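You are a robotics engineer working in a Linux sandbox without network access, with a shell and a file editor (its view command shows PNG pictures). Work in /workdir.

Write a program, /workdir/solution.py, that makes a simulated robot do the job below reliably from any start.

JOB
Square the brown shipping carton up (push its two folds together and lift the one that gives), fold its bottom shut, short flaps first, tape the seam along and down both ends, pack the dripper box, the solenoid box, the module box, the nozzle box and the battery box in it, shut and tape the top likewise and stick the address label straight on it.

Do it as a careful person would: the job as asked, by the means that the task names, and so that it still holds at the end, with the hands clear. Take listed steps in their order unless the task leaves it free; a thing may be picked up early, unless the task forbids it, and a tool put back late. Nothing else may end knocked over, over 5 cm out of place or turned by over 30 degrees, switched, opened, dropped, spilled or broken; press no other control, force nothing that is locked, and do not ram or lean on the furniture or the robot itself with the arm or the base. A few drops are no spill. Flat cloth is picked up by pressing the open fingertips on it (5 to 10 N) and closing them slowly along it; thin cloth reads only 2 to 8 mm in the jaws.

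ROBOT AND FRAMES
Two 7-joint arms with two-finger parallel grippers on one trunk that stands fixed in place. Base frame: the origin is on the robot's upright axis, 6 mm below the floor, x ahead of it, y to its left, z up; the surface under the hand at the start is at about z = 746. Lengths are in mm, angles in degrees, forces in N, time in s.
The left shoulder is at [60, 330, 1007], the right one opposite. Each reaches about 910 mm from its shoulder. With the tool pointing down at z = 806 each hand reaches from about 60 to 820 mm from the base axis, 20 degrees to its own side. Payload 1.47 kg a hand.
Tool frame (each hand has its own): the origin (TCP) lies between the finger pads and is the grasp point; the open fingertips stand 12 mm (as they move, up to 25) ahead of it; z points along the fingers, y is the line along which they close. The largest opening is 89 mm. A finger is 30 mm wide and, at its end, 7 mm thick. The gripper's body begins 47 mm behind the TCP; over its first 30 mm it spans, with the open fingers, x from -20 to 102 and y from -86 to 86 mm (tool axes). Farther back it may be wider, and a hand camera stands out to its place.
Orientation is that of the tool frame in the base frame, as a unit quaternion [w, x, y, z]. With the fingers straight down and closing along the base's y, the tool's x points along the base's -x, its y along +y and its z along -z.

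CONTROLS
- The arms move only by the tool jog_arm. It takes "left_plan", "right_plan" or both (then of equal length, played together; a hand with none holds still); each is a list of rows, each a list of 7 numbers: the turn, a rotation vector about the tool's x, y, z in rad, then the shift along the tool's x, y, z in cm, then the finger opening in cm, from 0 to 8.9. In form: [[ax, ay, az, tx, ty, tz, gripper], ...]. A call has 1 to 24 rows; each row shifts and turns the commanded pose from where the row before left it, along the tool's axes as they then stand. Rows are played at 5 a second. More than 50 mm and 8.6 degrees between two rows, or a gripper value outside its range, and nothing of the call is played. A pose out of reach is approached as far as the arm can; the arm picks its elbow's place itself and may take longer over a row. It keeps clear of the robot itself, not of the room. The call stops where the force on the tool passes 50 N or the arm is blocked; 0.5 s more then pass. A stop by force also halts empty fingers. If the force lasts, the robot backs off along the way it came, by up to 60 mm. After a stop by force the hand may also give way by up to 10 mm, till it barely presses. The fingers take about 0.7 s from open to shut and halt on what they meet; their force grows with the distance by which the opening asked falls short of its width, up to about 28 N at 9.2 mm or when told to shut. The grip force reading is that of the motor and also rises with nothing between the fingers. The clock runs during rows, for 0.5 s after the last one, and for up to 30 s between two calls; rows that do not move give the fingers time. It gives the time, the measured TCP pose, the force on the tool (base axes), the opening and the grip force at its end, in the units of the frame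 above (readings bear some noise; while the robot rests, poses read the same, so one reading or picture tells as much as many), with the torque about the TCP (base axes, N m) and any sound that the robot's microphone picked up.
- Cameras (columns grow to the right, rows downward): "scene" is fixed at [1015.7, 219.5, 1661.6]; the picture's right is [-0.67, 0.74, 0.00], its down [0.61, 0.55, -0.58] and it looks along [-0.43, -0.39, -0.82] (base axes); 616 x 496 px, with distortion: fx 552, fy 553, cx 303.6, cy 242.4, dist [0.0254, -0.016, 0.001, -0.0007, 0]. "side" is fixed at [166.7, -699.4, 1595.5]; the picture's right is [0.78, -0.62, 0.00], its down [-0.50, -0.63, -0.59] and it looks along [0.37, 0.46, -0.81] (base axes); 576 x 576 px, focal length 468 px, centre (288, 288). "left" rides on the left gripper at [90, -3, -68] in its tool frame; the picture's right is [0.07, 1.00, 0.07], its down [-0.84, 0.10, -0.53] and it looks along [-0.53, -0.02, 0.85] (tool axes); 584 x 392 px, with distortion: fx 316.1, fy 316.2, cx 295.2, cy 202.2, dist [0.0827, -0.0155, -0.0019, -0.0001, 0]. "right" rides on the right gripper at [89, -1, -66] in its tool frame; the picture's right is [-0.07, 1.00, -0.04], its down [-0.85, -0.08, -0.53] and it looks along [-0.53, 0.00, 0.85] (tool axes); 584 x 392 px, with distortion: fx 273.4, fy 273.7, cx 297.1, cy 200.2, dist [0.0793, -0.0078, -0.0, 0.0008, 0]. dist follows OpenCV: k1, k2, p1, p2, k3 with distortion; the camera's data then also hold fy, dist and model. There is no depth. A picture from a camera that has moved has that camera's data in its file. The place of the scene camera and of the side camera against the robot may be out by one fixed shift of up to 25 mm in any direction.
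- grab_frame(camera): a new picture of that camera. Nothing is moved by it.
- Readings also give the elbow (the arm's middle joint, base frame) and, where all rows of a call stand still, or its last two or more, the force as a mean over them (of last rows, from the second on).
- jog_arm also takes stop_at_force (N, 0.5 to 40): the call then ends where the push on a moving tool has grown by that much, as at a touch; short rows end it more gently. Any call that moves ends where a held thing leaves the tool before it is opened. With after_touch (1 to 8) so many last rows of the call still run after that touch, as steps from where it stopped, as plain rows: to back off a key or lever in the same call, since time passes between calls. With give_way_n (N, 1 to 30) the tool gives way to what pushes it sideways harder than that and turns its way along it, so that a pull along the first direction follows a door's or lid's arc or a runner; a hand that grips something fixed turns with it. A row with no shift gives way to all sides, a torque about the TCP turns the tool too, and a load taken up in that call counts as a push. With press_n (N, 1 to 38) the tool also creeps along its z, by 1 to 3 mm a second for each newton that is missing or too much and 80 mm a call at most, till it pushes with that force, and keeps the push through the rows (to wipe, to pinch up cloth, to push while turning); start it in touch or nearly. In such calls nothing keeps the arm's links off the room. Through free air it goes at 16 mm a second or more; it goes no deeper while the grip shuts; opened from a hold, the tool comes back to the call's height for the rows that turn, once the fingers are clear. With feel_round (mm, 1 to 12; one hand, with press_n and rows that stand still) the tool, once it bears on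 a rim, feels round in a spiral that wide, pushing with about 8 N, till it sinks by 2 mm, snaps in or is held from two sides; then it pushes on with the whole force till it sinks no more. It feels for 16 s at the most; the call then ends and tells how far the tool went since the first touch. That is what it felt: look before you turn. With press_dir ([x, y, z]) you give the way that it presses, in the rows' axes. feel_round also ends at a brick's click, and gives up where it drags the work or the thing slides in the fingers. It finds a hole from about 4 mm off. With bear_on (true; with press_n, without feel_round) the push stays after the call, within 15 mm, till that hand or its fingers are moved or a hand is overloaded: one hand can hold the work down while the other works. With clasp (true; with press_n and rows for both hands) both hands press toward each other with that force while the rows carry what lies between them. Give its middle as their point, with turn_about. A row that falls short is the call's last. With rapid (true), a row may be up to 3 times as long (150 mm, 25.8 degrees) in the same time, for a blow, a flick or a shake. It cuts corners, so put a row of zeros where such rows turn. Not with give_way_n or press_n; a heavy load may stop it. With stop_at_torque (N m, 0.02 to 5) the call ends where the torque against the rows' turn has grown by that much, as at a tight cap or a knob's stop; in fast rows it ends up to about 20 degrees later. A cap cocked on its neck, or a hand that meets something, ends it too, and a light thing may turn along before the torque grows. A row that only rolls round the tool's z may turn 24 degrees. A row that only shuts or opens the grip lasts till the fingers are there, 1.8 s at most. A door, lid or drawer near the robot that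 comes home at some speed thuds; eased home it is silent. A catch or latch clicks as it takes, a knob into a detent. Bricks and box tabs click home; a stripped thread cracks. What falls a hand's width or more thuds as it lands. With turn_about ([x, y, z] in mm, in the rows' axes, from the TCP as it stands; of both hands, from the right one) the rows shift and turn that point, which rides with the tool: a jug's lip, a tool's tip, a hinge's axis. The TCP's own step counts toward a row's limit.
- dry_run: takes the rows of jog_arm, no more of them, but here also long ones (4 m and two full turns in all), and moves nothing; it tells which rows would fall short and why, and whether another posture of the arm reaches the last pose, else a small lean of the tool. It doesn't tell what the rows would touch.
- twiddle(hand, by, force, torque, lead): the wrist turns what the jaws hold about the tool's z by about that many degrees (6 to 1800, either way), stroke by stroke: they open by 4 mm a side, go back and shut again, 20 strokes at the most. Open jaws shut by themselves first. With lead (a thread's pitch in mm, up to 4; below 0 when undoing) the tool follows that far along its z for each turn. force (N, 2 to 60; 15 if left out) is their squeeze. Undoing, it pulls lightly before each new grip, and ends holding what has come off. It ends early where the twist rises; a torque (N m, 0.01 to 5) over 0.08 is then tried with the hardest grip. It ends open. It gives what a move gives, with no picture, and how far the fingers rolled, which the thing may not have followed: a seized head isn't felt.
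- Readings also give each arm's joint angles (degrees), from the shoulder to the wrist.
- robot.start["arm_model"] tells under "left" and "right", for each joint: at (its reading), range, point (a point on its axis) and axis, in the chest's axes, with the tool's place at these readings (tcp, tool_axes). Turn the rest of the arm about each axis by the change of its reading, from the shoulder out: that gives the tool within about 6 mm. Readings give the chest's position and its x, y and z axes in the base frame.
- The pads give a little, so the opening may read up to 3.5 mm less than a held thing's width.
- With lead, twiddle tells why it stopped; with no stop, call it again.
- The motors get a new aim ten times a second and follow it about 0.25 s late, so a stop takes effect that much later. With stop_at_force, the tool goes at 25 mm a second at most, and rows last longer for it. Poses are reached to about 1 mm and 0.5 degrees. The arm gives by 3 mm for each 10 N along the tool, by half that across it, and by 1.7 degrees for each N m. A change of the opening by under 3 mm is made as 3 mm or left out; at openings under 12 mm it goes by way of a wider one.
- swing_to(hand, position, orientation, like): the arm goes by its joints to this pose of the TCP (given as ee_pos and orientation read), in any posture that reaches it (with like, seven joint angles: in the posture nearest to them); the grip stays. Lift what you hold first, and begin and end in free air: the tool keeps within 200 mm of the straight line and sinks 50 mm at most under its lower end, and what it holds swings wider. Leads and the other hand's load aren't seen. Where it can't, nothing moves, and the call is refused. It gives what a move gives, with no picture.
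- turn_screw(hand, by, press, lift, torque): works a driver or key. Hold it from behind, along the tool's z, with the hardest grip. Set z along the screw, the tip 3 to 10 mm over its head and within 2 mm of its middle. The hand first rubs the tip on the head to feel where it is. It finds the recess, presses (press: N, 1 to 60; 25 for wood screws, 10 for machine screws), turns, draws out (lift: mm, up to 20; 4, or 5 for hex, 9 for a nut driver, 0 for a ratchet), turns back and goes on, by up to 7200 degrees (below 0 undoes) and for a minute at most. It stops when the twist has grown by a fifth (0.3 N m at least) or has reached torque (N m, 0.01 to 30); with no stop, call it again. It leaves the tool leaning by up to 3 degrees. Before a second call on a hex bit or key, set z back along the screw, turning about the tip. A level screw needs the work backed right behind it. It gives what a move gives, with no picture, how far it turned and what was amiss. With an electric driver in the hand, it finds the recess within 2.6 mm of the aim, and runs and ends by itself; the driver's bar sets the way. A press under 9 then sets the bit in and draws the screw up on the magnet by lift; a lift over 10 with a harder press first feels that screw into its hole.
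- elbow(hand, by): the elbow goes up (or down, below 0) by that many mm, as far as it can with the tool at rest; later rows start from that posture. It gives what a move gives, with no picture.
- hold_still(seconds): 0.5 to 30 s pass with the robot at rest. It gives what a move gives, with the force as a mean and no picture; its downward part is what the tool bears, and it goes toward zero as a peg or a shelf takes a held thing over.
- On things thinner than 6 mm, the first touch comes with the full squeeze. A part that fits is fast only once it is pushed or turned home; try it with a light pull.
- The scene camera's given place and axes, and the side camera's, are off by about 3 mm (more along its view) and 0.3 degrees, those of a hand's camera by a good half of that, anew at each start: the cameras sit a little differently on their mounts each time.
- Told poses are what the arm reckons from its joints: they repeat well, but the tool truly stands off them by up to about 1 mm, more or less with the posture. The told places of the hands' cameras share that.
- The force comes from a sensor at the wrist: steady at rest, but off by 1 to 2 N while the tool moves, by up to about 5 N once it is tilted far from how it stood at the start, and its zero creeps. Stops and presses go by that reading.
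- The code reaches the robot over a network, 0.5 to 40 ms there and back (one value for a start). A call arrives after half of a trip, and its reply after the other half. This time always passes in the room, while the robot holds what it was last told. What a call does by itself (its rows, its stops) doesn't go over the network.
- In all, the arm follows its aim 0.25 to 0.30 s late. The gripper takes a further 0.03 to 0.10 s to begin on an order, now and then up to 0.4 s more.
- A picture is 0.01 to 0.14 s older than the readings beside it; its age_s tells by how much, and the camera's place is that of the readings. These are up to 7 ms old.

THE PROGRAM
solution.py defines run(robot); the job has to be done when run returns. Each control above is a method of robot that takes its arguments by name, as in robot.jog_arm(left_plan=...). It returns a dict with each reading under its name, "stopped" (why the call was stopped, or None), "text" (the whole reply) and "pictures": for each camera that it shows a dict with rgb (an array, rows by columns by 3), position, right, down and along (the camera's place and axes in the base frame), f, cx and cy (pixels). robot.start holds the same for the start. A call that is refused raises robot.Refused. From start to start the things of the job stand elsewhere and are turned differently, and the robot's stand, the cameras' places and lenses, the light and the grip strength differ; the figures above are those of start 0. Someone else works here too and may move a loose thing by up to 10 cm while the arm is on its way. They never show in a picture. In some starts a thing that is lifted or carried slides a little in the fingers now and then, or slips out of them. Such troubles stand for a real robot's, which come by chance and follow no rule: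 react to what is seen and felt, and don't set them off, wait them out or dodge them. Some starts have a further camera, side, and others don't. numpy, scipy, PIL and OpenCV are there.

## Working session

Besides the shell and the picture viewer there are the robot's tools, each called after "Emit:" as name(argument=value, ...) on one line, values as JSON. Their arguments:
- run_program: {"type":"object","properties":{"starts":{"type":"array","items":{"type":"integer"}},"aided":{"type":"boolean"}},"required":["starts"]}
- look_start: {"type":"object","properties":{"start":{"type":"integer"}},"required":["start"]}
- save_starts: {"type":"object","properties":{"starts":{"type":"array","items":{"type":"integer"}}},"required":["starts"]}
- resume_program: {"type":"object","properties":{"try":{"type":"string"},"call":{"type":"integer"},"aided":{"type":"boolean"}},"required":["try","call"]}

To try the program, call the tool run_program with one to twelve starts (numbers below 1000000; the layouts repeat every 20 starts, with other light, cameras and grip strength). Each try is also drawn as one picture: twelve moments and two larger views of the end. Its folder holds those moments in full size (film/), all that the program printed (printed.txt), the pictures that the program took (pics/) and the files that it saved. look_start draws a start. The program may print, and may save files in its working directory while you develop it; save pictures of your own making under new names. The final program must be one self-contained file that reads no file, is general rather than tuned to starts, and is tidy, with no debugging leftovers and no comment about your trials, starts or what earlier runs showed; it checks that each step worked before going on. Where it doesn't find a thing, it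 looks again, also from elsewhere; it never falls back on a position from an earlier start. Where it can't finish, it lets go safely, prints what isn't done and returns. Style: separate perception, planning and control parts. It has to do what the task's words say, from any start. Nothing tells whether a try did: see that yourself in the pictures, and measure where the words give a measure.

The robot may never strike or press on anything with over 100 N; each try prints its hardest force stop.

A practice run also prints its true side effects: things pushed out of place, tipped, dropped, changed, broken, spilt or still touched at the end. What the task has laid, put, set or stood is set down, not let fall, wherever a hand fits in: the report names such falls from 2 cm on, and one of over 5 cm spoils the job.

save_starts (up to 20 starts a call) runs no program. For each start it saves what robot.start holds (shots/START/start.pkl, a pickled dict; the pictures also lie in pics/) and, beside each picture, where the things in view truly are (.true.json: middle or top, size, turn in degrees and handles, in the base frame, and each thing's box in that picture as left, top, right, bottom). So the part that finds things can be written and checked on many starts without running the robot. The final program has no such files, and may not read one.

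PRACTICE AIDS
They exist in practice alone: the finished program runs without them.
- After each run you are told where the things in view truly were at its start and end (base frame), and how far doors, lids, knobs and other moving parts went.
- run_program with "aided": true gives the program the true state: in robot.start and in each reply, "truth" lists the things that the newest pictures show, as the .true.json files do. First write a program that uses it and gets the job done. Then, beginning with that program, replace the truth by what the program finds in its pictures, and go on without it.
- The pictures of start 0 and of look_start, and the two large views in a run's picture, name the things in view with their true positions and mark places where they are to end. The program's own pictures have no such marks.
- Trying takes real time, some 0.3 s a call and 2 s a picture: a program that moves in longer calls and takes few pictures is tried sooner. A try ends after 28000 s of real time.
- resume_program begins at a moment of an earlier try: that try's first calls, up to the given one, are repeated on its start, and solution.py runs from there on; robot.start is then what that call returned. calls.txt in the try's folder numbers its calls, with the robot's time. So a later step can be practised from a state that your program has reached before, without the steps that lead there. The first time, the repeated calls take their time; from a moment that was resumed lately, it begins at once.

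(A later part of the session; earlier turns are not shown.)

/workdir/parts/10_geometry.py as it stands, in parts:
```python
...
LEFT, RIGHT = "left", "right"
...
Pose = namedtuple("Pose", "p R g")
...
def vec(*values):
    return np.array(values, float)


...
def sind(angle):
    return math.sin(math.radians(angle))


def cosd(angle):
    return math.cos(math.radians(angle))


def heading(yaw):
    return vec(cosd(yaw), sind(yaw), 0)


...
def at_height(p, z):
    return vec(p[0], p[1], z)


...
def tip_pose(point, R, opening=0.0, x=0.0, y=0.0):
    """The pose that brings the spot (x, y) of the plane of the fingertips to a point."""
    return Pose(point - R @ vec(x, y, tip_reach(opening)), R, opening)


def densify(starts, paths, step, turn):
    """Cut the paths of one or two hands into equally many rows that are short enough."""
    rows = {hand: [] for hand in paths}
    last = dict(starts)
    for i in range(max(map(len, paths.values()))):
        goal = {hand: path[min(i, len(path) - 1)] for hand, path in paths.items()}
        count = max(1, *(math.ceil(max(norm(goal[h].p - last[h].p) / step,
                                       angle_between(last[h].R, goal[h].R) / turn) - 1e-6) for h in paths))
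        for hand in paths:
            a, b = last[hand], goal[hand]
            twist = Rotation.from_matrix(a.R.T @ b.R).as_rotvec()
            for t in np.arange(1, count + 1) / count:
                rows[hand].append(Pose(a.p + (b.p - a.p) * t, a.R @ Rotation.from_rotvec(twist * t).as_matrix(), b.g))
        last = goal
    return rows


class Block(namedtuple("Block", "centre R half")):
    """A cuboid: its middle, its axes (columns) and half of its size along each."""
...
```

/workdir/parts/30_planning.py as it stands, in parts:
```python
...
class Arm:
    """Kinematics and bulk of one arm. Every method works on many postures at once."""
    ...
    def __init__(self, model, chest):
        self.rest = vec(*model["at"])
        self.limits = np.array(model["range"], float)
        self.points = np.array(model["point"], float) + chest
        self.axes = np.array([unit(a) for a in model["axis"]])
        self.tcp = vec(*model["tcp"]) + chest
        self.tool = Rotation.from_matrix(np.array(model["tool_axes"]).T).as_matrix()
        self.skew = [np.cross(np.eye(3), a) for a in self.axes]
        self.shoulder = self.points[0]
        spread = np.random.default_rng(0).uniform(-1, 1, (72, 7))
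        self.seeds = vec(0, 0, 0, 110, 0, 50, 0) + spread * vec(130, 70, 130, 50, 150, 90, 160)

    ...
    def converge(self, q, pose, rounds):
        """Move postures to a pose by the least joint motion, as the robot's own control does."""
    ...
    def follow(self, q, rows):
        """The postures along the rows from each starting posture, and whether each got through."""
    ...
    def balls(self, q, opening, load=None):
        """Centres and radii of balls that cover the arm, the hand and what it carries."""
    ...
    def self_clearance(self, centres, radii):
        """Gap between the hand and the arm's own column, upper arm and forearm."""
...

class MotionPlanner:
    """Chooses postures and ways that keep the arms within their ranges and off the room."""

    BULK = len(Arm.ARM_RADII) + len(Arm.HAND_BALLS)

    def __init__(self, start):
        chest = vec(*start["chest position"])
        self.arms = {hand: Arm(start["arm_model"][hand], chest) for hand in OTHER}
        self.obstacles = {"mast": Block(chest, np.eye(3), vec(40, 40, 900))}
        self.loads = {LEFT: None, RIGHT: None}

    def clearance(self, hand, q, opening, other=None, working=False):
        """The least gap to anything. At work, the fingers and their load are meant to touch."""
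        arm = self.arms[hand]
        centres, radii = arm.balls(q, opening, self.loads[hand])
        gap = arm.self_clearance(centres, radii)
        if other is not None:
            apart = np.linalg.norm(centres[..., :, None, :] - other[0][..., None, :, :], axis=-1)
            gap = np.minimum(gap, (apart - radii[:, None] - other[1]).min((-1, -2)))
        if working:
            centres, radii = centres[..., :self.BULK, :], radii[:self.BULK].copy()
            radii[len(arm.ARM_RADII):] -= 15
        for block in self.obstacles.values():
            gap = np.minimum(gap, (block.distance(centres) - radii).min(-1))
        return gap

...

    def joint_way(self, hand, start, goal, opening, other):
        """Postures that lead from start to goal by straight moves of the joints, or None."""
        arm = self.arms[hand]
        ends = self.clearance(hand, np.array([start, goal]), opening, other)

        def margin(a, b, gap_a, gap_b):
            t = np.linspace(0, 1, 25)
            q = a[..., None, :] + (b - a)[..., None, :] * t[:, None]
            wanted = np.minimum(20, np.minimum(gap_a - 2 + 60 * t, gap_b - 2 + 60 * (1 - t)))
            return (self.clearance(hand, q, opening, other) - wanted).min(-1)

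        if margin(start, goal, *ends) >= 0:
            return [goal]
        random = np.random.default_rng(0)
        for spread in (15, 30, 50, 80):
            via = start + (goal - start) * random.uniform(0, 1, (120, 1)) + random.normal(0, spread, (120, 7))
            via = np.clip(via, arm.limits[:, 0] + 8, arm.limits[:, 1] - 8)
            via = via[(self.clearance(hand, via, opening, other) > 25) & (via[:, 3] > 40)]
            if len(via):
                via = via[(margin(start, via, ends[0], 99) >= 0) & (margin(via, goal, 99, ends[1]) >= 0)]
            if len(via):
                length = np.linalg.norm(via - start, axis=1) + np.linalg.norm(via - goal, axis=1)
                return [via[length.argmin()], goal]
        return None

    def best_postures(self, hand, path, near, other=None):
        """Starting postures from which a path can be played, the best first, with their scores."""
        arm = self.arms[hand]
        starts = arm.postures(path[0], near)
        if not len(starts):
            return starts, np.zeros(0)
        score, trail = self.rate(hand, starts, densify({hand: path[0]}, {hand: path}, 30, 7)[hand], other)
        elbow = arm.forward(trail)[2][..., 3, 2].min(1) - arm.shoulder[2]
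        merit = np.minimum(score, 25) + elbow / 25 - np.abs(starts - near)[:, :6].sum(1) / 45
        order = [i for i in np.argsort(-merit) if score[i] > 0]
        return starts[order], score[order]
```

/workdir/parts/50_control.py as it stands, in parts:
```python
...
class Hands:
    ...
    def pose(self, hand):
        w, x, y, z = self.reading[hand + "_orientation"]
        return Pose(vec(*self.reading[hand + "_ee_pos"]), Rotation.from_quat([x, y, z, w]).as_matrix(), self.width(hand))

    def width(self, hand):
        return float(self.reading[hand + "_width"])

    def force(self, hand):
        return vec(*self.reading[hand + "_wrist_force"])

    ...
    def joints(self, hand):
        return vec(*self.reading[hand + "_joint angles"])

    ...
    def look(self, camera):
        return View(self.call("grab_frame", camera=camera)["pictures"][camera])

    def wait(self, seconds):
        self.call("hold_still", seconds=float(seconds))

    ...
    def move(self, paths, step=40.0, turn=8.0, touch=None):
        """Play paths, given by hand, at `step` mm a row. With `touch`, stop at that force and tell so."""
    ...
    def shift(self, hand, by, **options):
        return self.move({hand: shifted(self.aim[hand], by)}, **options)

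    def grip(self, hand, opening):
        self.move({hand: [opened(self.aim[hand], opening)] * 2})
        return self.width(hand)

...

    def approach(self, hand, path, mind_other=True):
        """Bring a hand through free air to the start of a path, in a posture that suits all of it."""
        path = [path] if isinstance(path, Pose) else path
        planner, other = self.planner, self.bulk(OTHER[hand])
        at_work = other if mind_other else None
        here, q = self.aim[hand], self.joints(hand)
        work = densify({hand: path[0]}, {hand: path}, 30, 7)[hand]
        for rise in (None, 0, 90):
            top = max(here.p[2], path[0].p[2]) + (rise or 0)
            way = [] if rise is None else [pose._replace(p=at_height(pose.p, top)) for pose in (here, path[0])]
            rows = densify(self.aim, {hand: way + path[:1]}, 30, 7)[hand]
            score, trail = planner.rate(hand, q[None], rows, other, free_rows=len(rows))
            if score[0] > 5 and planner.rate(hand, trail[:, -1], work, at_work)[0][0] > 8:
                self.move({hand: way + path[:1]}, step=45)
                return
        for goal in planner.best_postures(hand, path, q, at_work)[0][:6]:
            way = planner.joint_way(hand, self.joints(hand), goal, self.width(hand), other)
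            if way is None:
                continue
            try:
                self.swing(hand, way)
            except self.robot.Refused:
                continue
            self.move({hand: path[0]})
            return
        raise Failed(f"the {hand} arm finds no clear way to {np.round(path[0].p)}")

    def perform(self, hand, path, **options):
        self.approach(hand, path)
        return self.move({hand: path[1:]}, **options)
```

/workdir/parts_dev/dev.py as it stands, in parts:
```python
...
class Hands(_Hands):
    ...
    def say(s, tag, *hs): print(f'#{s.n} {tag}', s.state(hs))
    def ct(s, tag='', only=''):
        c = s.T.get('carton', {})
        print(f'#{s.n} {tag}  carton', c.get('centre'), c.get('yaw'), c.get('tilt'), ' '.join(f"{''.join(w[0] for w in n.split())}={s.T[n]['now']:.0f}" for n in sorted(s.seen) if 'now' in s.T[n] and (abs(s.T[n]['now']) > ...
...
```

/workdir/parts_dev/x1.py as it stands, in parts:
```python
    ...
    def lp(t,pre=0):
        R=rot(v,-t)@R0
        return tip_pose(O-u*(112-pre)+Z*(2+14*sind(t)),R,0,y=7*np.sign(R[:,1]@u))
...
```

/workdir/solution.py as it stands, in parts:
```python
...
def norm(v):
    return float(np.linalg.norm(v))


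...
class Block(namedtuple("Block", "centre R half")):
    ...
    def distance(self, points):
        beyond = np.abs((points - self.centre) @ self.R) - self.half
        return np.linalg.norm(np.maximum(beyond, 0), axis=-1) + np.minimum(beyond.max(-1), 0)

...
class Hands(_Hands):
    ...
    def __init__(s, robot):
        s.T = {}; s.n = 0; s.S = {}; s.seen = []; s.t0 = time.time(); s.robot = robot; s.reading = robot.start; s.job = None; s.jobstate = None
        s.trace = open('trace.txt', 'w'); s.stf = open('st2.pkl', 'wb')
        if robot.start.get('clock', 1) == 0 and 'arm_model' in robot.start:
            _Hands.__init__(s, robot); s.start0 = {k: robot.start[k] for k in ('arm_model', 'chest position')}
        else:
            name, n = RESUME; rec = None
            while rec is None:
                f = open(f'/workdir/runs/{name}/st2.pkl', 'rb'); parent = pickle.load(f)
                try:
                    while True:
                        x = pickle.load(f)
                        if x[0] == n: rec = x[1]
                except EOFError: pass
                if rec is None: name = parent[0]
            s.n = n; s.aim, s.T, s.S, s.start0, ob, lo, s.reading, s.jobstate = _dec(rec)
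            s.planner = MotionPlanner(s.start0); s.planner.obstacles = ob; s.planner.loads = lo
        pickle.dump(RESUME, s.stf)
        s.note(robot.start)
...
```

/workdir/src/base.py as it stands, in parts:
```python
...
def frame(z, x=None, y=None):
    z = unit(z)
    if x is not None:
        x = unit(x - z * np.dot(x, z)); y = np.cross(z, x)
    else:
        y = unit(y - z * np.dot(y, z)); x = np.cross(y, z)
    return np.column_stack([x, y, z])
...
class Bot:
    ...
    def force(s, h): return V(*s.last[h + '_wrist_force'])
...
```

View /workdir/runs/016_start36/film.png

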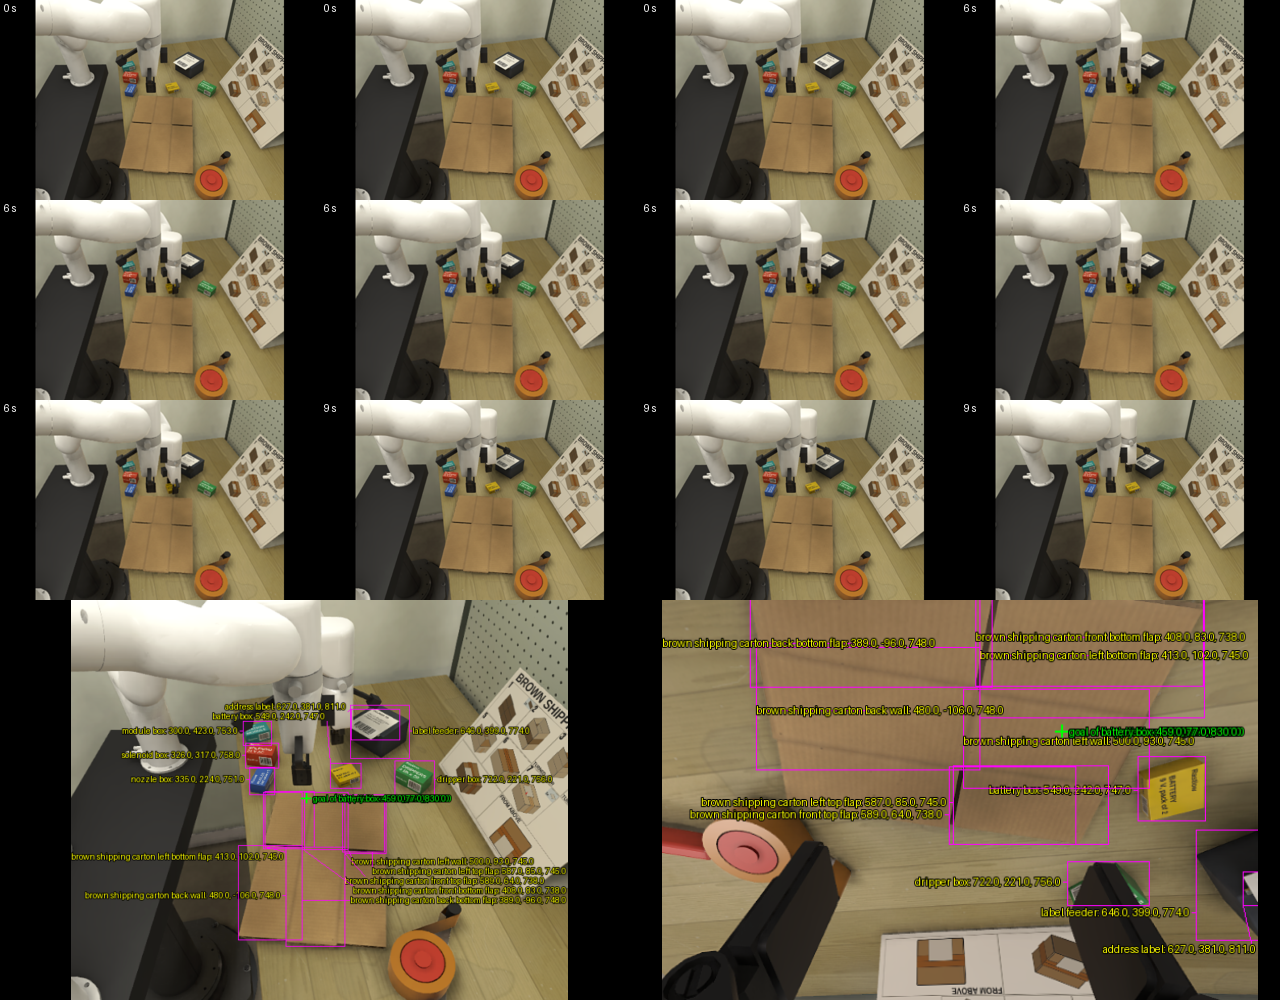

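```bash
cd /workdir && grep -l "battery" runs/*/solution.py; grep -n "battery" -B2 -A10 runs/004_start16/solution.py | head -50; grep -n "def go" -A25 src/base.py | head -50
```

```text
runs/008_start16/solution.py
runs/015_start16/solution.py
runs/016_start36/solution.py
60:    def go(s, left=None, right=None, step=40, turn=8, tag='', **kw):
61-        """waypoints (p,R,g) per hand"""
62-        W = {h: ([w] if isinstance(w, tuple) else w) for h, w in ((L_, left), (R_, right)) if w is not None}
63-        cur = {h: s.cmd[h] + (s.grip[h],) for h in W}
64-        P = {h: [] for h in W}
65-        for i in range(max(len(w) for w in W.values())):
66-            nxt = {}; n = 1
67-            for h, w in W.items():
68-                t = tuple(w[min(i, len(w) - 1)]) + (None, None)
69-                nxt[h] = tuple(c if a is None else a for a, c in zip(t, cur[h]))
70-                n = max(n, math.ceil(np.linalg.norm(nxt[h][0] - cur[h][0]) / step - 1e-6), math.ceil(math.degrees(Rot.from_matrix(cur[h][1].T @ nxt[h][1]).magnitude()) / turn - 1e-6))
71-            for h in W:
72-                rv = Rot.from_matrix(cur[h][1].T @ nxt[h][1]).as_rotvec()
73-                for k in range(1, n + 1):
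74-                    P[h].append((cur[h][0] + (nxt[h][0] - cur[h][0]) * k / n, cur[h][1] @ Rot.from_rotvec(rv * k / n).as_matrix(), nxt[h][2]))
75-            cur = nxt
76-        N = len(next(iter(P.values())))
77-        for i in range(0, N, 24):
78-            plans = {}
79-            for h in W:
80-                p, R = s.cmd[h]; rows = []
81-                for q, Q, g in P[h][i:i + 24]:
82-                    rows.append([float(v) for v in list(Rot.from_matrix(R.T @ Q).as_rotvec()) + list(R.T @ (q - p) / 10) + [g / 10]]); p, R = q, Q
83-                plans[h + '_plan'] = rows; s.cmd[h] = (p, R); s.grip[h] = g
84-            r = s.note(s.r.jog_arm(**plans, **kw))
85-            if r['stopped'] or 'press_n' in kw or 'give_way_n' in kw: s.sync(*W)
```

```bash
cd /workdir && grep -n "battery" -B2 -A8 runs/008_start16/solution.py | cut -c1-220; head -20 runs/008_start16/printed.txt | cut -c1-200
```

```text
90-    T=dict(b.T)
91-    b.swing(L_,V(450,250,900),R0); b.swing(R_,O+u*312+Z*160,R0)
92:    for n,to in (('battery box',V(450,470,0)),('nozzle box',V(430,390,0))):
93-        t=T[n]; p=V(*t['centre'][:2],zt+27); R=frame(-Z,x=V(cosd(t['yaw']),sind(t['yaw']),0)); to[2]=p[2]+1
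94-        b.go(left=[(p+Z*80,R,75),(p,)]); b.go(left=(None,None,0))
95-        b.go(left=[(p+Z*80,),(to+Z*80,frame(-Z,x=X)),(to,)]); b.go(left=(None,None,75)); b.go(left=(to+Z*80,))
96-    b.pic('side')
97-    h=26.5
98-    b.go(left=(O-u*125+Z*80, R0, 0), right=(O+u*306+Z*80, R0, 0))
99-    b.go(left=(O-u*125+Z*h,), right=(O+u*306+Z*h,))
100-    b.go(left=(O-u*114+Z*h,), right=(O+u*294+Z*h,),step=4); b.ct()
4 swing | l [449.8 249.6 899.9] e[-0.2 -0.4 -0.1] a0 F[ 0.2 -0.2 -0.1] w88.7 
[27.8, -8.9, -15.9, 137.9, -3.1, 50.7, 8.0]
7 swing | r [ 465.1 -237.5  895.4] e[-0.3 -0.2 -0.6] a0 F[ 0.1  0.  -0.3] w88.7 
[10.9, -4.7, 2.0, 134.7, 0.1, 50.3, 18.8]
9  | l [548.6 241.3 763.1] e[0.6 0.3 0.1] a0 F[ 0.2 -0.1  0. ] w74.9 
11  | l [548.5 241.1 762.9] e[ 0.5  0.1 -0.1] a0 F[-0.2  0.1  0.2] w54.0 
13  | l [450.1 470.7 765.1] e[0.1 0.7 1.1] a0 F[-0.4  1.3  3. ] w54.0 
14  | l [449.8 469.7 763. ] e[-0.2 -0.3 -1. ] a0 F[0.3 0.  0. ] w75.2 
15  | l [449.7 469.7 843.6] e[-0.3 -0.3 -0.4] a0 F[0.1 0.3 0. ] w75.2 
18  | l [334.4 223.7 762.9] e[-0.6 -0.3 -0.1] a0 F[-0.1  0.1  0. ] w75.2 
20  | l [334.3 223.8 763.2] e[-0.7 -0.2  0.2] a0 F[0.  0.  0.8] w40.3 
23  | l [432.  390.9 767.6] e[2.  0.9 3.6] a0 F[ 0.7 -0.8  6.3] w40.3 
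25  | l [431.8 390.7 767.7] e[1.8 0.7 3.7] a0 F[ 0.1  0.  -0.1] w75.2 
26  | l [429.5 390.  843.8] e[-0.5  0.  -0.2] a0 F[0.1 0.  0. ] w75.2 
28  | l [511.5 196.4 815. ] e[ 0.4 -0.9 -1. ] a0 F[ 0.3 -0.1 -0.1] w0.0 | r [ 465.8 -230.7  816.8] e[-0.2  0.6  0.8] a0 F[ 0.3  0.5 -0.1] w0.0 
28  | l [511.2 197.3 761.4] e[ 0.1 -0.  -1.1] a0 F[-0.1  0.1 -0.2] w0.0 | r [ 466.4 -231.1  762.3] e[ 0.4  0.2 -0.2] a0 F[ 0.5  0.2 -0.2] w0.0 
30  | l [510.8 191.2 761.7] e[ 0.9  4.8 -0.8] a1 F[1.2 8.3 0.9] w0.0 | r [ 467.2 -224.3  762.4] e[-0.1 -4.9 -0.1] a0 F[-0.4 -8.9  1. ] w0.0 
     carton [499.0, 76.0, 738.0] -96.0 0 bw=178 ftf=0 lbf=0 ltf=0 lw=2 rbf=-0 rtf=-0 rw=2
30  | l [511.  191.1 761.8] e[ 1.4  7.7 -0.7] a1 F[ 1. 12.  2.] w0.0 | r [ 467.  -224.2  762.3] e[-0.6 -7.8 -0.2] a1 F[ -2.3 -12.4   2.7] w0.0 
     carton [499.0, 76.0, 738.0] -96.0 0 bw=178 ftf=0 lbf=0 ltf=0 lw=2 rbf=-0 rtf=-0 rw=2
```

```bash
cd /workdir && head -14 runs/008_start16/calls.txt; sed -n 85,95p src/base.py; python3 - <<'E'
s=open('parts_dev/x1.py').read()
i=s.index("        t=T[n]; p="); j=s.index("    def lp(")
s=s[:i]+'''        for k in range(3):
            b.look('side'); b.look('left'); t=b.T[n]; p=at_height(t['centre'],zt+26); R=frame(-Z,heading(t['yaw'])); to[2]=p[2]+1
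            b.perform(LEFT,[Pose(p+Z*80,R,75),Pose(p,R,75)]); b.grip(LEFT,0); print('grip',b.width(LEFT),b.reading['left_grip_force'])
            R1=frame(-Z,X)
            try:
                b.shift(LEFT,Z*10,step=5); print('grip',b.width(LEFT),b.reading['left_grip_force'],b.force(LEFT)); b.look('left'); print(b.T[n])
                b.move({LEFT:[Pose(p+Z*80,R,0),Pose(to+Z*80,R1,0),Pose(to,R1,0)]},step=25); b.grip(LEFT,75); b.shift(LEFT,Z*80); break
            except Slipped: b.grip(LEFT,75)
'''+s[j:]
open('parts_dev/x1.py','w').write(s)
E
./b x1
```

```text
1 3.5 s swing_to
2 7.3 s swing_to
3 9.0 s jog_arm
4 10.6 s jog_arm
5 13.3 s jog_arm
6 14.4 s jog_arm
7 15.3 s jog_arm
8 18.4 s jog_arm
9 20.0 s jog_arm
10 23.3 s jog_arm
11 24.9 s jog_arm
12 25.8 s jog_arm
13 25.9 s grab_frame
14 27.6 s jog_arm
            if r['stopped'] or 'press_n' in kw or 'give_way_n' in kw: s.sync(*W)
            if r['stopped']: break
        s.show(tag, W)
        return r
    def show(s, tag, hs):
        r = s.last; s.save()
        extra = {k: v for k, v in r.items() if not (k.startswith(('left_', 'right_', 'chest')) or 'joints allow' in k or k in ('text', 'clock', 'truth', 'pictures', 'arm_model')) and v is not None}
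        if tag or extra: print(f"#{s.n} {tag}", *[f"| {h[0]} {s.pos(h)} e{s.pos(h) - s.cmd[h][0]} a{math.degrees(Rot.from_matrix(s.ori(h).T@s.cmd[h][1]).magnitude()):.0f} F{s.force(h)} w{r[h + '_width']}" for h in hs], str(extra)[:170] if extra else '')
    def swing(s, h, p, R, like=None):
        kw = {} if like is None else {'like': [float(a) for a in like]}
        s.note(s.r.swing_to(hand=h, position=[float(a) for a in p], orientation=[float(a) for a in mat_to_quat(R)], **kw)); s.cmd[h] = (p, R); s.show('', [h])
```

Emit:
run_program(starts=[36], aided=true)

```text
start 36: the program ran to its end; ended at 98 s after 51 calls; force stops 0; side effects: none; picture: runs/017_start36/film.png
truly, at the start (base frame, mm): brown shipping carton middle [498.0, 73.0, 738.0], turned -96.0 degrees; dripper box middle [722.0, 221.0, 756.0], turned -41.0 degrees; brown shipping carton inside top [459.0, 77.0, 830.0], turned -96.0 degrees; solenoid box middle [326.0, 317.0, 758.0], turned -10.0 degrees; module box middle [300.0, 423.0, 753.0], turned 23.0 degrees; nozzle box middle [335.0, 224.0, 751.0], turned 76.0 degrees; battery box middle [548.0, 241.0, 747.0], turned 17.0 degrees; address label middle [627.0, 381.0, 811.0], turned -47.0 degrees; brown shipping carton back wall middle [480.0, -106.0, 748.0], turned to 178.0 degrees (shut 90.0, open 0.0); brown shipping carton left wall middle [500.0, 93.0, 745.0], turned to 2.0 degrees (shut 90.0, open 0.0); brown shipping carton back bottom flap middle [389.0, -96.0, 748.0], turned to 0.0 degrees (shut 90.0, open 0.0); brown shipping carton left bottom flap middle [413.0, 102.0, 745.0], turned to 0.0 degrees (shut 90.0, open 0.0); brown shipping carton front bottom flap middle [408.0, 83.0, 738.0],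 turned to 0.0 degrees (shut 90.0, open 0.0); brown shipping carton right wall middle [478.0, -126.0, 741.0], turned to 2.0 degrees (shut 90.0, open 0.0); brown shipping carton right bottom flap middle [391.0, -117.0, 741.0], turned to -0.0 degrees (shut 90.0, open 0.0); brown shipping carton back top flap middle [571.0, -115.0, 748.0], turned to 0.0 degrees (shut 90.0, open 0.0)
truly, at the end (base frame, mm): brown shipping carton middle [447.0, -40.0, 873.0], turned -90.0 degrees; dripper box middle [722.0, 221.0, 756.0], turned -41.0 degrees; brown shipping carton inside top [539.0, -40.0, 912.0], turned -90.0 degrees; solenoid box middle [326.0, 317.0, 758.0], turned -10.0 degrees; module box middle [300.0, 423.0, 753.0], turned 23.0 degrees; nozzle box middle [429.0, 390.0, 751.0], turned 0.0 degrees; battery box middle [449.0, 470.0, 747.0], turned 0.0 degrees; address label middle [627.0, 381.0, 811.0], turned -47.0 degrees; brown shipping carton left wall middle [539.0, 72.0, 873.0], turned to 89.9 degrees (shut 90.0, open 0.0); brown shipping carton right wall middle [539.0, -152.0, 873.0], turned to 89.9 degrees (shut 90.0, open 0.0); brown shipping carton right bottom flap middle [538.0, -152.0, 960.0], turned to 0.0 degrees (shut 90.0, open 0.0); brown shipping carton left bottom flap middle [539.0, 72.0, 960.0], turned to -0.0 degrees (shut 90.0, open 0.0); brown shipping carton left top flap middle [539.0, 72.0, 785.0], turned to -0.0 degrees (shut 90.0, open 0.0); brown shipping carton right top flap middle [538.0, -152.0, 785.0], turned to 0.0 degrees (shut 90.0, open 0.0); red tape gun middle [663.0, -307.0, 765.0], turned 82.0 degrees; brown shipping carton back wall middle [631.0, -40.0, 873.0], turned to 90.1 degrees (shut 90.0, open 0.0)
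truly, parts that move: brown shipping carton back wall turns from 90 (shut) to 0 (open) degrees: 178 at the start, 45 to 178 on the way, 90.1 at the end; brown shipping carton left wall turns from 90 (shut) to 0 (open) degrees: 2 at the start, 2 to 135 on the way, 89.9 at the end; brown shipping carton back bottom flap turns from 90 (shut) to 0 (open) degrees: 0 at the start, 0 to 0 on the way, 0 at the end; brown shipping carton left bottom flap turns from 90 (shut) to 0 (open) degrees: 0 at the start, 0 to 0 on the way, -0 at the end; brown shipping carton front bottom flap turns from 90 (shut) to 0 (open) degrees: 0 at the start, 0 to 0.3 on the way, 0.3 at the end; brown shipping carton right wall turns from 90 (shut) to 0 (open) degrees: 2 at the start, 2 to 135 on the way, 89.9 at the end; brown shipping carton right bottom flap turns from 90 (shut) to 0 (open) degrees: -0 at the start, -0 to -0 on the way, 0 at the end; brown shipping carton back top flap turns from 90 (shut) to 0 (open) degrees: 0 at the start, 0 to 0 on the way, 0 at the end
grip 54.0 23.9
grip 54.0 23.3 [ 0.   0.  -0.8]
{'name': 'battery box', 'centre': [547.0, 241.0, 757.0], 'size': [60.0, 54.0, 22.0], 'yaw': 17.0, 'tilt': 0, 'foot_top_z': [746.0, 768.0]}
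grip 41.2 23.8
grip 41.2 23.4 [ 0.   0.2 -0.1]
{'name': 'nozzle box', 'centre': [335.0, 224.0, 761.0], 'size': [65.0, 42.0, 30.0], 'yaw': 76.0, 'tilt': 0, 'foot_top_z': [746.0, 776.0]}
#22 swing posture off by 4
#26 pre | l [512.5 192.8 762.6] e[ 3.6 16.4  0. ] a2 F[ 2.1 22.3  3.6] w0.0 | r [ 467.5 -221.5  762.6] e[ -1.  -14.2  -0.3] a1 F[ -3.8 -24.7   5.5] w0.0
#27   carton [498.0, 73.0, 738.0] -96.0 0 lw=30 rw=30
#30   carton [498.0, 73.0, 738.0] -96.0 0 lw=113 rw=113
#34   carton [498.0, 73.0, 738.0] -96.0 0 lw=135 rw=135
#39   carton [501.0, 86.0, 738.0] -96.0 0 lw=95 rw=95
[-87.8  31.3  77.  136.6  39.   36.3  24.4]
[  6.9  -1.3  16.2 145.4 112.1  28.4   4.2]
#45 clasp | l [517.  232.2 833.5] e[3.1 6.5 0.6] a1 F[ 1.9 10.5  0.3] w60.8 | r [484.9 -43.1 832.6] e[ 0.3 -6.9 -1.4] a1 F[ 0.5 -9.3 -0.1] w60.5
#45   carton [504.0, 93.0, 738.0] -96.0 0 lw=90 rw=90
#46 turned | l [546.9  97.7 880.1] e[ 3.   5.9 -1.2] a1 F[ 0.3 13.   0.7] w60.8 | r [ 546.  -178.2  881.2] e[ 2.1 -6.4 -0.1] a1 F[  1.2 -11.6  -2.1] w61.3
#46   carton [453.0, -42.0, 875.0] -90.0 90 lw=91 rw=91
#47 down | l [547.2  98.6 878.3] e[0. 0. 0.] a0 F[0.6 4.7 1. ] w59.9 | r [ 546.5 -178.8  879.3] e[0. 0. 0.] a0 F[ 1.3 -3.  -2.1] w59.9
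#48   carton [452.0, -41.0, 876.0] -90.0 91 lw=90 rw=90
#51   carton [447.0, -40.0, 873.0] -90.0 90 lw=90 rw=90
[539. -40. 873.] [ 0. -1.  0.] [1. 0. 0.]
#51 end, real 107s cpu 1s
```

View /workdir/runs/017_start36/film.png

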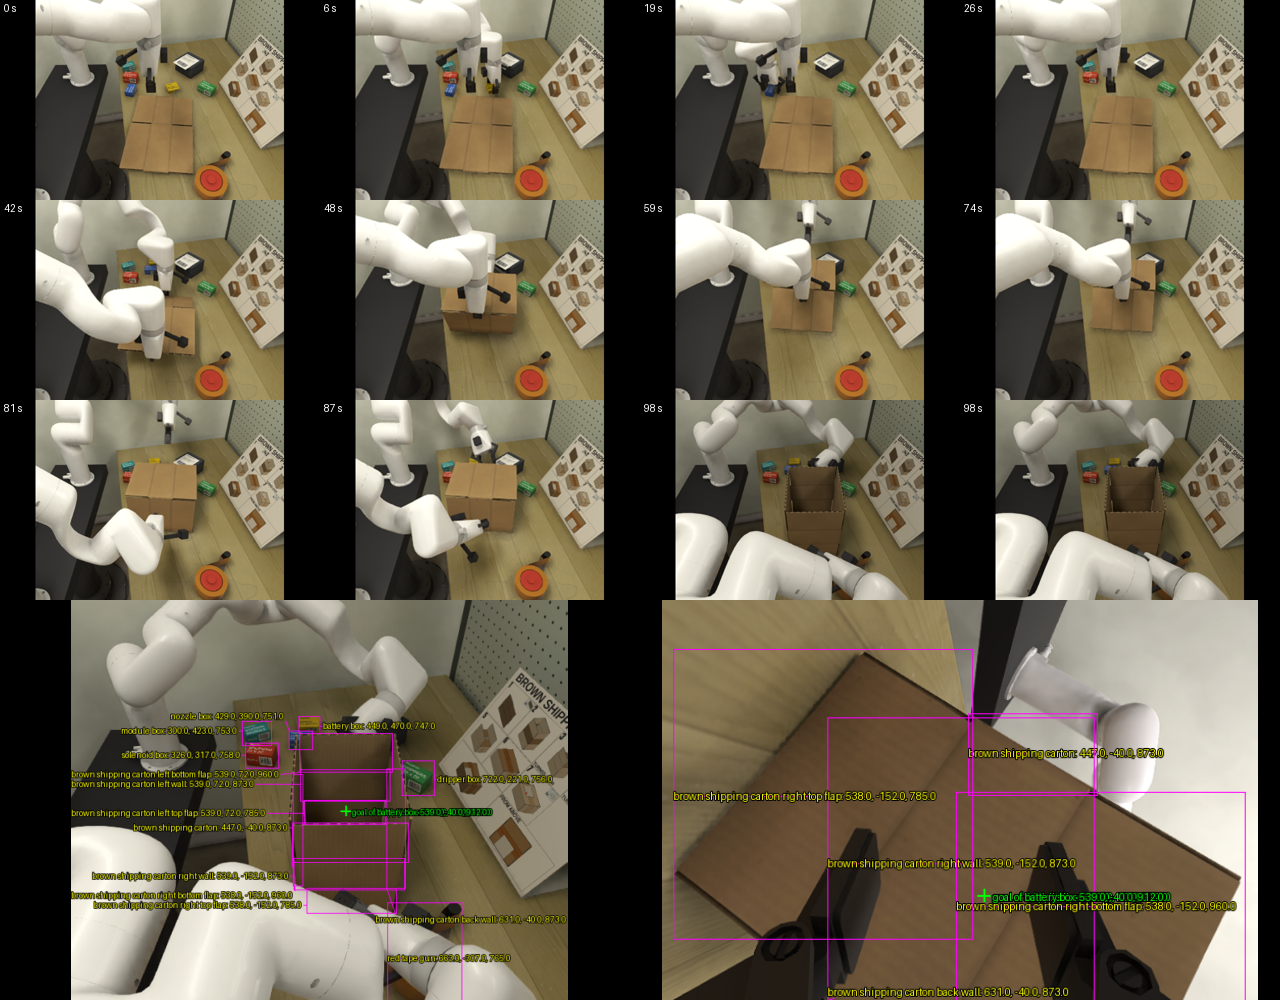

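```bash
cd /workdir
tail -12 runs/017_start36/trace.txt | cut -c1-220
```

```text
#40 t83 swing approach | l [ 612.3  184.  1042.3] e[  85.6 -161.8   72. ] a29 F[1.1 1.  0.1] w0.0 
#41 t84 swing approach | l [520.4 292.6 872.2] e[ -91.9  108.6 -170.1] a52 F[0.6 0.4 0.6] w0.0 
#42 t84 jog_a approach | l [522.4 291.4 872.6] e[ 1.  -0.9 -0. ] a0 F[1.1 0.1 0.2] w59.9 
#43 t87 jog_a approach | r [ 477.  -101.8  874.3] e[-0.1  1.   0. ] a1 F[1.4 1.  0. ] w59.9 
#44 t88 jog_a tip | l [517.9 257.4 833. ] e[ 0.4 -0.1  0.2] a0 F[0.9 0.9 0.2] w59.9 | r [481.2 -67.5 834.6] e[0.2 0.5 0.5] a0 F[1.5 0.9 0.3] w59.9 
#45 t90 jog_a tip | l [517.  232.2 833.5] e[3.1 6.5 0.6] a1 F[ 1.9 10.5  0.3] w60.8 | r [484.9 -43.1 832.6] e[ 0.3 -6.9 -1.4] a1 F[ 0.5 -9.3 -0.1] w60.5 
#46 t96 jog_a tip | l [546.9  97.7 880.1] e[ 3.   5.9 -1.2] a1 F[ 0.3 13.   0.7] w60.8 | r [ 546.  -178.2  881.2] e[ 2.1 -6.4 -0.1] a1 F[  1.2 -11.6  -2.1] w61.3 
#47 t97 jog_a tip | l [547.2  98.6 878.3] e[ 3.3  6.8 11. ] a1 F[0.6 4.7 1. ] w59.9 | r [ 546.5 -178.8  879.3] e[ 2.6 -7.  12. ] a1 F[ 1.3 -3.  -2.1] w59.9 {'stopped': 'touch'}
#48 pic side
#49 t98 jog_a tip | l [546.7 148.1 878.8] e[-0.5 -0.5  0.5] a0 F[0.4 1.2 1. ] w59.6 | r [ 545.6 -228.7  880.2] e[-0.9  0.1  0.9] a0 F[ 1.3  0.  -1.4] w59.9 
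#50 pic scene
#51 pic side
```

```bash
cd /workdir && cat >> parts/10_geometry.py <<'E'
E
python3 - <<'E'
s=open('/workdir/parts/10_geometry.py').read()
s=s.replace('''def densify(''','''def touching(point, normal, R, opening=0.0):
    """The pose in which the fingertips touch a plane, their middle right over a point of it."""
    proud = np.abs(normal @ R[:, :2]) @ vec(15, opening / 2 + 7)
    return tip_pose(point + normal * proud, R, opening)


def densify(''')
open('/workdir/parts/10_geometry.py','w').write(s)
E
cat > parts_dev/x2.py <<'E'
def main(b):
    c,u,n=vec(539,-40,873),-Y,X
    b.planner.obstacles['carton']=Block(c,np.eye(3),vec(95,115,137))
    def sp(s,a,r=60,off=0,t=15):
        H=c+s*u*112+Z*42; d=Z*cosd(a)-s*u*sind(a); m=s*u*cosd(a)+Z*sind(a)
        return touching(H+d*r+m*(2+off),m,frame(-Z*cosd(t)-s*u*sind(t),s*u))
    S={LEFT:-1,RIGHT:1}
    for h,s in S.items():
        b.shift(h,s*u*30+Z*100); b.grip(h,0)
        b.approach(h,[sp(s,0,110,45),sp(s,0,60,15)]+[sp(s,a) for a in range(0,91,10)],mind_other=False); print(b.joints(h))
    del b.planner.obstacles['carton']
    b.move({h:sp(s,0,60,15) for h,s in S.items()})
    def go(a0,a1): b.move({h:[sp(s,a) for a in np.linspace(a0,a1,1+int(abs(a1-a0)/10))] for h,s in S.items()}); b.say(f'at {a1}',LEFT,RIGHT); b.look('side'); b.ct()
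    go(0,40); go(40,90); go(90,-10)
    go(0,130); go(130,10)
    go(10,130); b.wait(10); b.say('held',LEFT,RIGHT); go(130,10); b.wait(10); b.look('side'); b.ct()
E
./b x2 017_start36 51
```

```text
(no output)
```

Emit:
resume_program(try="017_start36", call=51, aided=true)

```text
start 36: the program ran to its end; ended at 101 s after 2 calls; force stops 0; side effects: none; picture: runs/018_start36/film.png
truly, at the start (base frame, mm): brown shipping carton middle [498.0, 73.0, 738.0], turned -96.0 degrees; dripper box middle [722.0, 221.0, 756.0], turned -41.0 degrees; brown shipping carton inside top [459.0, 77.0, 830.0], turned -96.0 degrees; solenoid box middle [326.0, 317.0, 758.0], turned -10.0 degrees; module box middle [300.0, 423.0, 753.0], turned 23.0 degrees; nozzle box middle [335.0, 224.0, 751.0], turned 76.0 degrees; battery box middle [548.0, 241.0, 747.0], turned 17.0 degrees; address label middle [627.0, 381.0, 811.0], turned -47.0 degrees; brown shipping carton back wall middle [480.0, -106.0, 748.0], turned to 178.0 degrees (shut 90.0, open 0.0); brown shipping carton left wall middle [500.0, 93.0, 745.0], turned to 2.0 degrees (shut 90.0, open 0.0); brown shipping carton back bottom flap middle [389.0, -96.0, 748.0], turned to 0.0 degrees (shut 90.0, open 0.0); brown shipping carton left bottom flap middle [413.0, 102.0, 745.0], turned to 0.0 degrees (shut 90.0, open 0.0); brown shipping carton front bottom flap middle [408.0, 83.0, 738.0], turned to 0.0 degrees (shut 90.0, open 0.0); brown shipping carton right wall middle [478.0, -126.0, 741.0], turned to 2.0 degrees (shut 90.0, open 0.0); brown shipping carton right bottom flap middle [391.0, -117.0, 741.0], turned to -0.0 degrees (shut 90.0, open 0.0); brown shipping carton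 back top flap middle [571.0, -115.0, 748.0], turned to 0.0 degrees (shut 90.0, open 0.0)
truly, at the end (base frame, mm): brown shipping carton middle [447.0, -40.0, 873.0], turned -90.0 degrees; dripper box middle [722.0, 221.0, 756.0], turned -41.0 degrees; brown shipping carton inside top [539.0, -40.0, 912.0], turned -90.0 degrees; solenoid box middle [326.0, 317.0, 758.0], turned -10.0 degrees; module box middle [300.0, 423.0, 753.0], turned 23.0 degrees; nozzle box middle [429.0, 390.0, 751.0], turned 0.0 degrees; battery box middle [449.0, 470.0, 747.0], turned 0.0 degrees; address label middle [627.0, 381.0, 811.0], turned -47.0 degrees; brown shipping carton right wall middle [539.0, -152.0, 873.0], turned to 89.9 degrees (shut 90.0, open 0.0); brown shipping carton left bottom flap middle [539.0, 72.0, 960.0], turned to -0.0 degrees (shut 90.0, open 0.0); brown shipping carton right bottom flap middle [538.0, -152.0, 960.0], turned to 0.0 degrees (shut 90.0, open 0.0); brown shipping carton right top flap middle [538.0, -152.0, 785.0], turned to 0.0 degrees (shut 90.0, open 0.0); brown shipping carton left wall middle [539.0, 72.0, 873.0], turned to 89.9 degrees (shut 90.0, open 0.0); red tape gun middle [663.0, -307.0, 765.0], turned 82.0 degrees; brown shipping carton back wall middle [631.0, -40.0, 873.0], turned to 90.1 degrees (shut 90.0, open 0.0); brown shipping carton left top flap middle [539.0, 72.0, 785.0], turned to -0.0 degrees (shut 90.0, open 0.0)
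truly, parts that move: brown shipping carton back wall turns from 90 (shut) to 0 (open) degrees: 178 at the start, 45 to 178 on the way, 90.1 at the end; brown shipping carton left wall turns from 90 (shut) to 0 (open) degrees: 2 at the start, 2 to 115 on the way, 89.9 at the end; brown shipping carton back bottom flap turns from 90 (shut) to 0 (open) degrees: 0 at the start, 0 to 0 on the way, 0 at the end; brown shipping carton left bottom flap turns from 90 (shut) to 0 (open) degrees: 0 at the start, 0 to 0 on the way, -0 at the end; brown shipping carton front bottom flap turns from 90 (shut) to 0 (open) degrees: 0 at the start, 0 to 0.3 on the way, 0.3 at the end; brown shipping carton right wall turns from 90 (shut) to 0 (open) degrees: 2 at the start, 2 to 135 on the way, 89.9 at the end; brown shipping carton right bottom flap turns from 90 (shut) to 0 (open) degrees: -0 at the start, -0 to -0 on the way, 0 at the end; brown shipping carton back top flap turns from 90 (shut) to 0 (open) degrees: 0 at the start, 0 to 0 on the way, 0 at the end
Traceback (most recent call last):
  File "solution.py", line 566, in run
    try: main(b)
         ~~~~^^^
  File "solution.py", line 578, in main
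    b.approach(h,[sp(s,0,110,45),sp(s,0,60,15)]+[sp(s,a) for a in range(0,91,10)],mind_other=False); print(b.joints(h))
    ~~~~~~~~~~^^^^^^^^^^^^^^^^^^^^^^^^^^^^^^^^^^^^^^^^^^^^^^^^^^^^^^^^^^^^^^^^^^^^^^^^^^^^^^^^^^^^^
  File "solution.py", line 480, in approach
    raise Failed(f"the {hand} arm finds no clear way to {np.round(path[0].p)}")
<run_path>.Failed: the left arm finds no clear way to [ 539.  140. 1049.]

#53 end, real 2s cpu 1s
```

```bash
cd /workdir && python3 - <<'E'
s=open('parts/30_planning.py').read()
i=s.index("    def clearance("); j=s.index("    def joint_way(")
s=s[:i]+'''    def clearance(self, hand, q, opening, other=None, touched=()):
        """The least gap to anything, but for that of the hand to the things it is meant to touch."""
        arm = self.arms[hand]
        centres, radii = arm.balls(q, opening, self.loads[hand])
        gap = arm.self_clearance(centres, radii)
        if other is not None:
            apart = np.linalg.norm(centres[..., :, None, :] - other[0][..., None, :, :], axis=-1)
            gap = np.minimum(gap, (apart - radii[:, None] - other[1]).min((-1, -2)))
        for name, block in self.obstacles.items():
            count = len(arm.ARM_RADII) if name in touched else None
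            gap = np.minimum(gap, (block.distance(centres[..., :count, :]) - radii[:count]).min(-1))
        return gap

    def rate(self, hand, starts, rows, other=None, touched=()):
        """Score the rows as played from each starting posture; above zero means safe."""
        arm = self.arms[hand]
        trail, good = arm.follow(starts, rows)
        score = np.full(len(starts), -1e3)
        if good.any():
            q = trail[good]
            gap = self.clearance(hand, q, rows[-1].g, other, touched).min(1)
            slack = np.minimum(q - arm.limits[:, 0], arm.limits[:, 1] - q).min((1, 2))
            jump = np.abs(np.diff(np.concatenate([starts[good, None], q], 1), axis=1)).max((1, 2))
            bend = q[..., 3].min(1)
            score[good] = np.min([gap, 1.5 * (slack - 4), 2.5 * (24 - jump), bend - 32], 0)
        return score, trail

'''+s[j:]
s=s.replace("    BULK = len(Arm.ARM_RADII) + len(Arm.HAND_BALLS)\n\n","")
s=s.replace("def best_postures(self, hand, path, near, other=None):","def best_postures(self, hand, path, near, other=None, touched=()):")
s=s.replace("30, 7)[hand], other)\n        elbow","30, 7)[hand], other, touched)\n        elbow")
open('parts/30_planning.py','w').write(s)
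s=open('parts/50_control.py').read()
s=s.replace("def approach(self, hand, path, mind_other=True):","def approach(self, hand, path, touched=(), mind_other=True):")
s=s.replace("rows, other, free_rows=len(rows))","rows, other)").replace("if score[0] > 5 and planner.rate(hand, trail[:, -1], work, at_work)[0][0] > 8","if score[0] > 10 and planner.rate(hand, trail[:, -1], work, at_work, touched)[0][0] > 10")
s=s.replace("planner.best_postures(hand, path, q, at_work)","planner.best_postures(hand, path, q, at_work, touched)")
s=s.replace("""    def perform(self, hand, path, **options):
        self.approach(hand, path)""","""    def perform(self, hand, path, touched=(), **options):
        self.approach(hand, path, touched)""")
open('parts/50_control.py','w').write(s)
s=open('parts_dev/x2.py').read()
s=s.replace(",mind_other=False",",['carton'],mind_other=False")
open('parts_dev/x2.py','w').write(s)
E
cat > mock.py <<'E'
"""Kinematic mock of the robot: python3 mock.py [start] -- runs solution.py without physics."""
import sys, os, pickle, runpy, json, glob, numpy as np
os.makedirs('/tmp/mock', exist_ok=True)
G = runpy.run_path('/workdir/solution.py'); G = G['run'].__globals__
Rotation = G['Rotation']
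class Refused(Exception): pass
class Robot:
    Refused = Refused
    def __init__(s, k):
        s.s0 = pickle.load(open(f'/workdir/shots/{k}/start.pkl', 'rb')); s.start = dict(s.s0)
        name, n = G['RESUME']; s.t = 0
        if name:
            rec = None
            while rec is None:
                f = open(f'/workdir/runs/{name}/st2.pkl', 'rb'); parent = pickle.load(f)
                try:
                    while True:
                        x = pickle.load(f)
                        if x[0] == n: rec = x[1]
                except EOFError: pass
                name = parent[0]
            s.start = dict(rec[6]); s.t = s.start['clock']
        else:
            s.start['truth'] = [t for f in glob.glob(f'/workdir/shots/{k}/pics/*.true.json') for t in (lambda j: j if isinstance(j, list) else j['things'])(json.load(open(f)))]
        s.arms = G['MotionPlanner'](s.s0).arms
        s.q = {h: np.array(s.start[h + '_joint angles'], float) for h in s.arms}
        s.g = {h: s.start[h + '_width'] for h in s.arms}
        s.cmd = {}
        for h in s.arms:
            w, x, y, z = s.start[h + '_orientation']; s.cmd[h] = (np.array(s.start[h + '_ee_pos'], float), Rotation.from_quat([x, y, z, w]).as_matrix())
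    def reply(s, **k):
        r = dict(clock=s.t, stopped=None)
        for h in s.arms:
            x, y, z, w = Rotation.from_matrix(s.cmd[h][1]).as_quat()
            r.update({h + '_ee_pos': s.cmd[h][0].tolist(), h + '_orientation': [w, x, y, z], h + '_wrist_force': [0, 0, 0], h + '_torque': [0, 0, 0], h + '_width': s.g[h], h + '_grip_force': 0, h + '_joint angles': s.q[h].tolist()})
        r.update(k); return r
    def jog_arm(s, **a):
        out = {}
        for h in s.arms:
            rows = a.get(h + '_plan', []); assert len(rows) <= 24
            for row in rows:
                assert np.linalg.norm(row[:3]) < .1501 and np.linalg.norm(row[3:6]) < 5.001 and 0 <= row[6] <= 8.9, row
                p, R = s.cmd[h]; s.cmd[h] = (p + R @ row[3:6] * 10, R @ Rotation.from_rotvec(row[:3]).as_matrix()); s.g[h] = row[6] * 10
                q, ok = s.arms[h].converge(s.q[h][None], G['Pose'](*s.cmd[h], 0), 8); s.q[h] = q[0]
                if not ok[0]: out = {h + ' hand out of reach': 1}; break
        s.t += .5 + .2 * max(len(a.get(h + '_plan', [])) for h in s.arms)
        return s.reply(**out)
    def swing_to(s, hand, position, orientation, like):
        w, x, y, z = orientation; s.cmd[hand] = (np.array(position), Rotation.from_quat([x, y, z, w]).as_matrix()); s.q[hand] = np.array(like); s.t += 3
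        return s.reply()
    def hold_still(s, seconds): s.t += seconds; return s.reply()
    def grab_frame(s, camera): return {'pictures': {camera: s.s0['pictures'][camera]}}
r = Robot(int(sys.argv[1]) if len(sys.argv) > 1 else 36)
os.chdir('/tmp/mock'); G['run'](r)
E
./b x2 017_start36 51 && python3 mock.py | cut -c1-150
```

```text
[-36.4   5.1  54.3 102.   10.7  70.8 104.5]
[  1.2   0.3   5.1 104.5  15.4  74.1  92.3]
#59 at 40 | l [538.6  47.3 991.9] e[-0.4 -0.6  0.4] a0 F[0. 0. 0.] w0.0 | r [ 538.4 -127.7  992.3] e[-0.6  0.3  0.8] a0 F[0. 0. 0.] w0.0
#60   carton [447.0, -40.0, 873.0] -90.0 90 
#61 at 90 | l [538.6  17.8 945. ] e[-0.4 -0.6  0.4] a0 F[0. 0. 0.] w0.0 | r [538.5 -98.2 945.4] e[-0.5  0.2  0.7] a0 F[0. 0. 0.] w0.0
#62   carton [447.0, -40.0, 873.0] -90.0 90 
#63 at -10 | l [538.5 104.8 995.3] e[-0.5 -0.6  0.5] a0 F[0. 0. 0.] w0.0 | r [ 538.3 -185.2  995.7] e[-0.7  0.3  0.9] a0 F[0. 0. 0.] w0.0
#64   carton [447.0, -40.0, 873.0] -90.0 90 
#65 at 130 | l [538.6  22.7 911.5] e[-0.4 -0.5  0.4] a0 F[0. 0. 0.] w0.0 | r [ 538.4 -103.1  911.9] e[-0.6  0.2  0.7] a0 F[0. 0. 0.] w0.0
#66   carton [447.0, -40.0, 873.0] -90.0 90 
#67 at 10 | l [ 538.5   82.7 1001. ] e[-0.5 -0.6  0.4] a0 F[0. 0. 0.] w0.0 | r [ 538.4 -163.  1001.4] e[-0.6  0.3  0.8] a0 F[0. 0. 0.] w0.0
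#68   carton [447.0, -40.0, 873.0] -90.0 90 
#69 at 130 | l [538.6  22.7 911.5] e[-0.4 -0.5  0.4] a0 F[0. 0. 0.] w0.0 | r [ 538.4 -103.1  911.9] e[-0.6  0.2  0.7] a0 F[0. 0. 0.] w0.0
#70   carton [447.0, -40.0, 873.0] -90.0 90 
#71 held | l [538.6  22.7 911.5] e[-0.4 -0.5  0.4] a0 F[0. 0. 0.] w0.0 | r [ 538.4 -103.1  911.9] e[-0.6  0.2  0.7] a0 F[0. 0. 0.] w0.0
#72 at 10 | l [ 538.5   82.7 1001. ] e[-0.5 -0.6  0.4] a0 F[0. 0. 0.] w0.0 | r [ 538.4 -163.  1001.4] e[-0.6  0.3  0.8] a0 F[0. 0. 0.] w0.0
#73   carton [447.0, -40.0, 873.0] -90.0 90 
#75   carton [447.0, -40.0, 873.0] -90.0 90 
#75 end, real 0s cpu 1s
```

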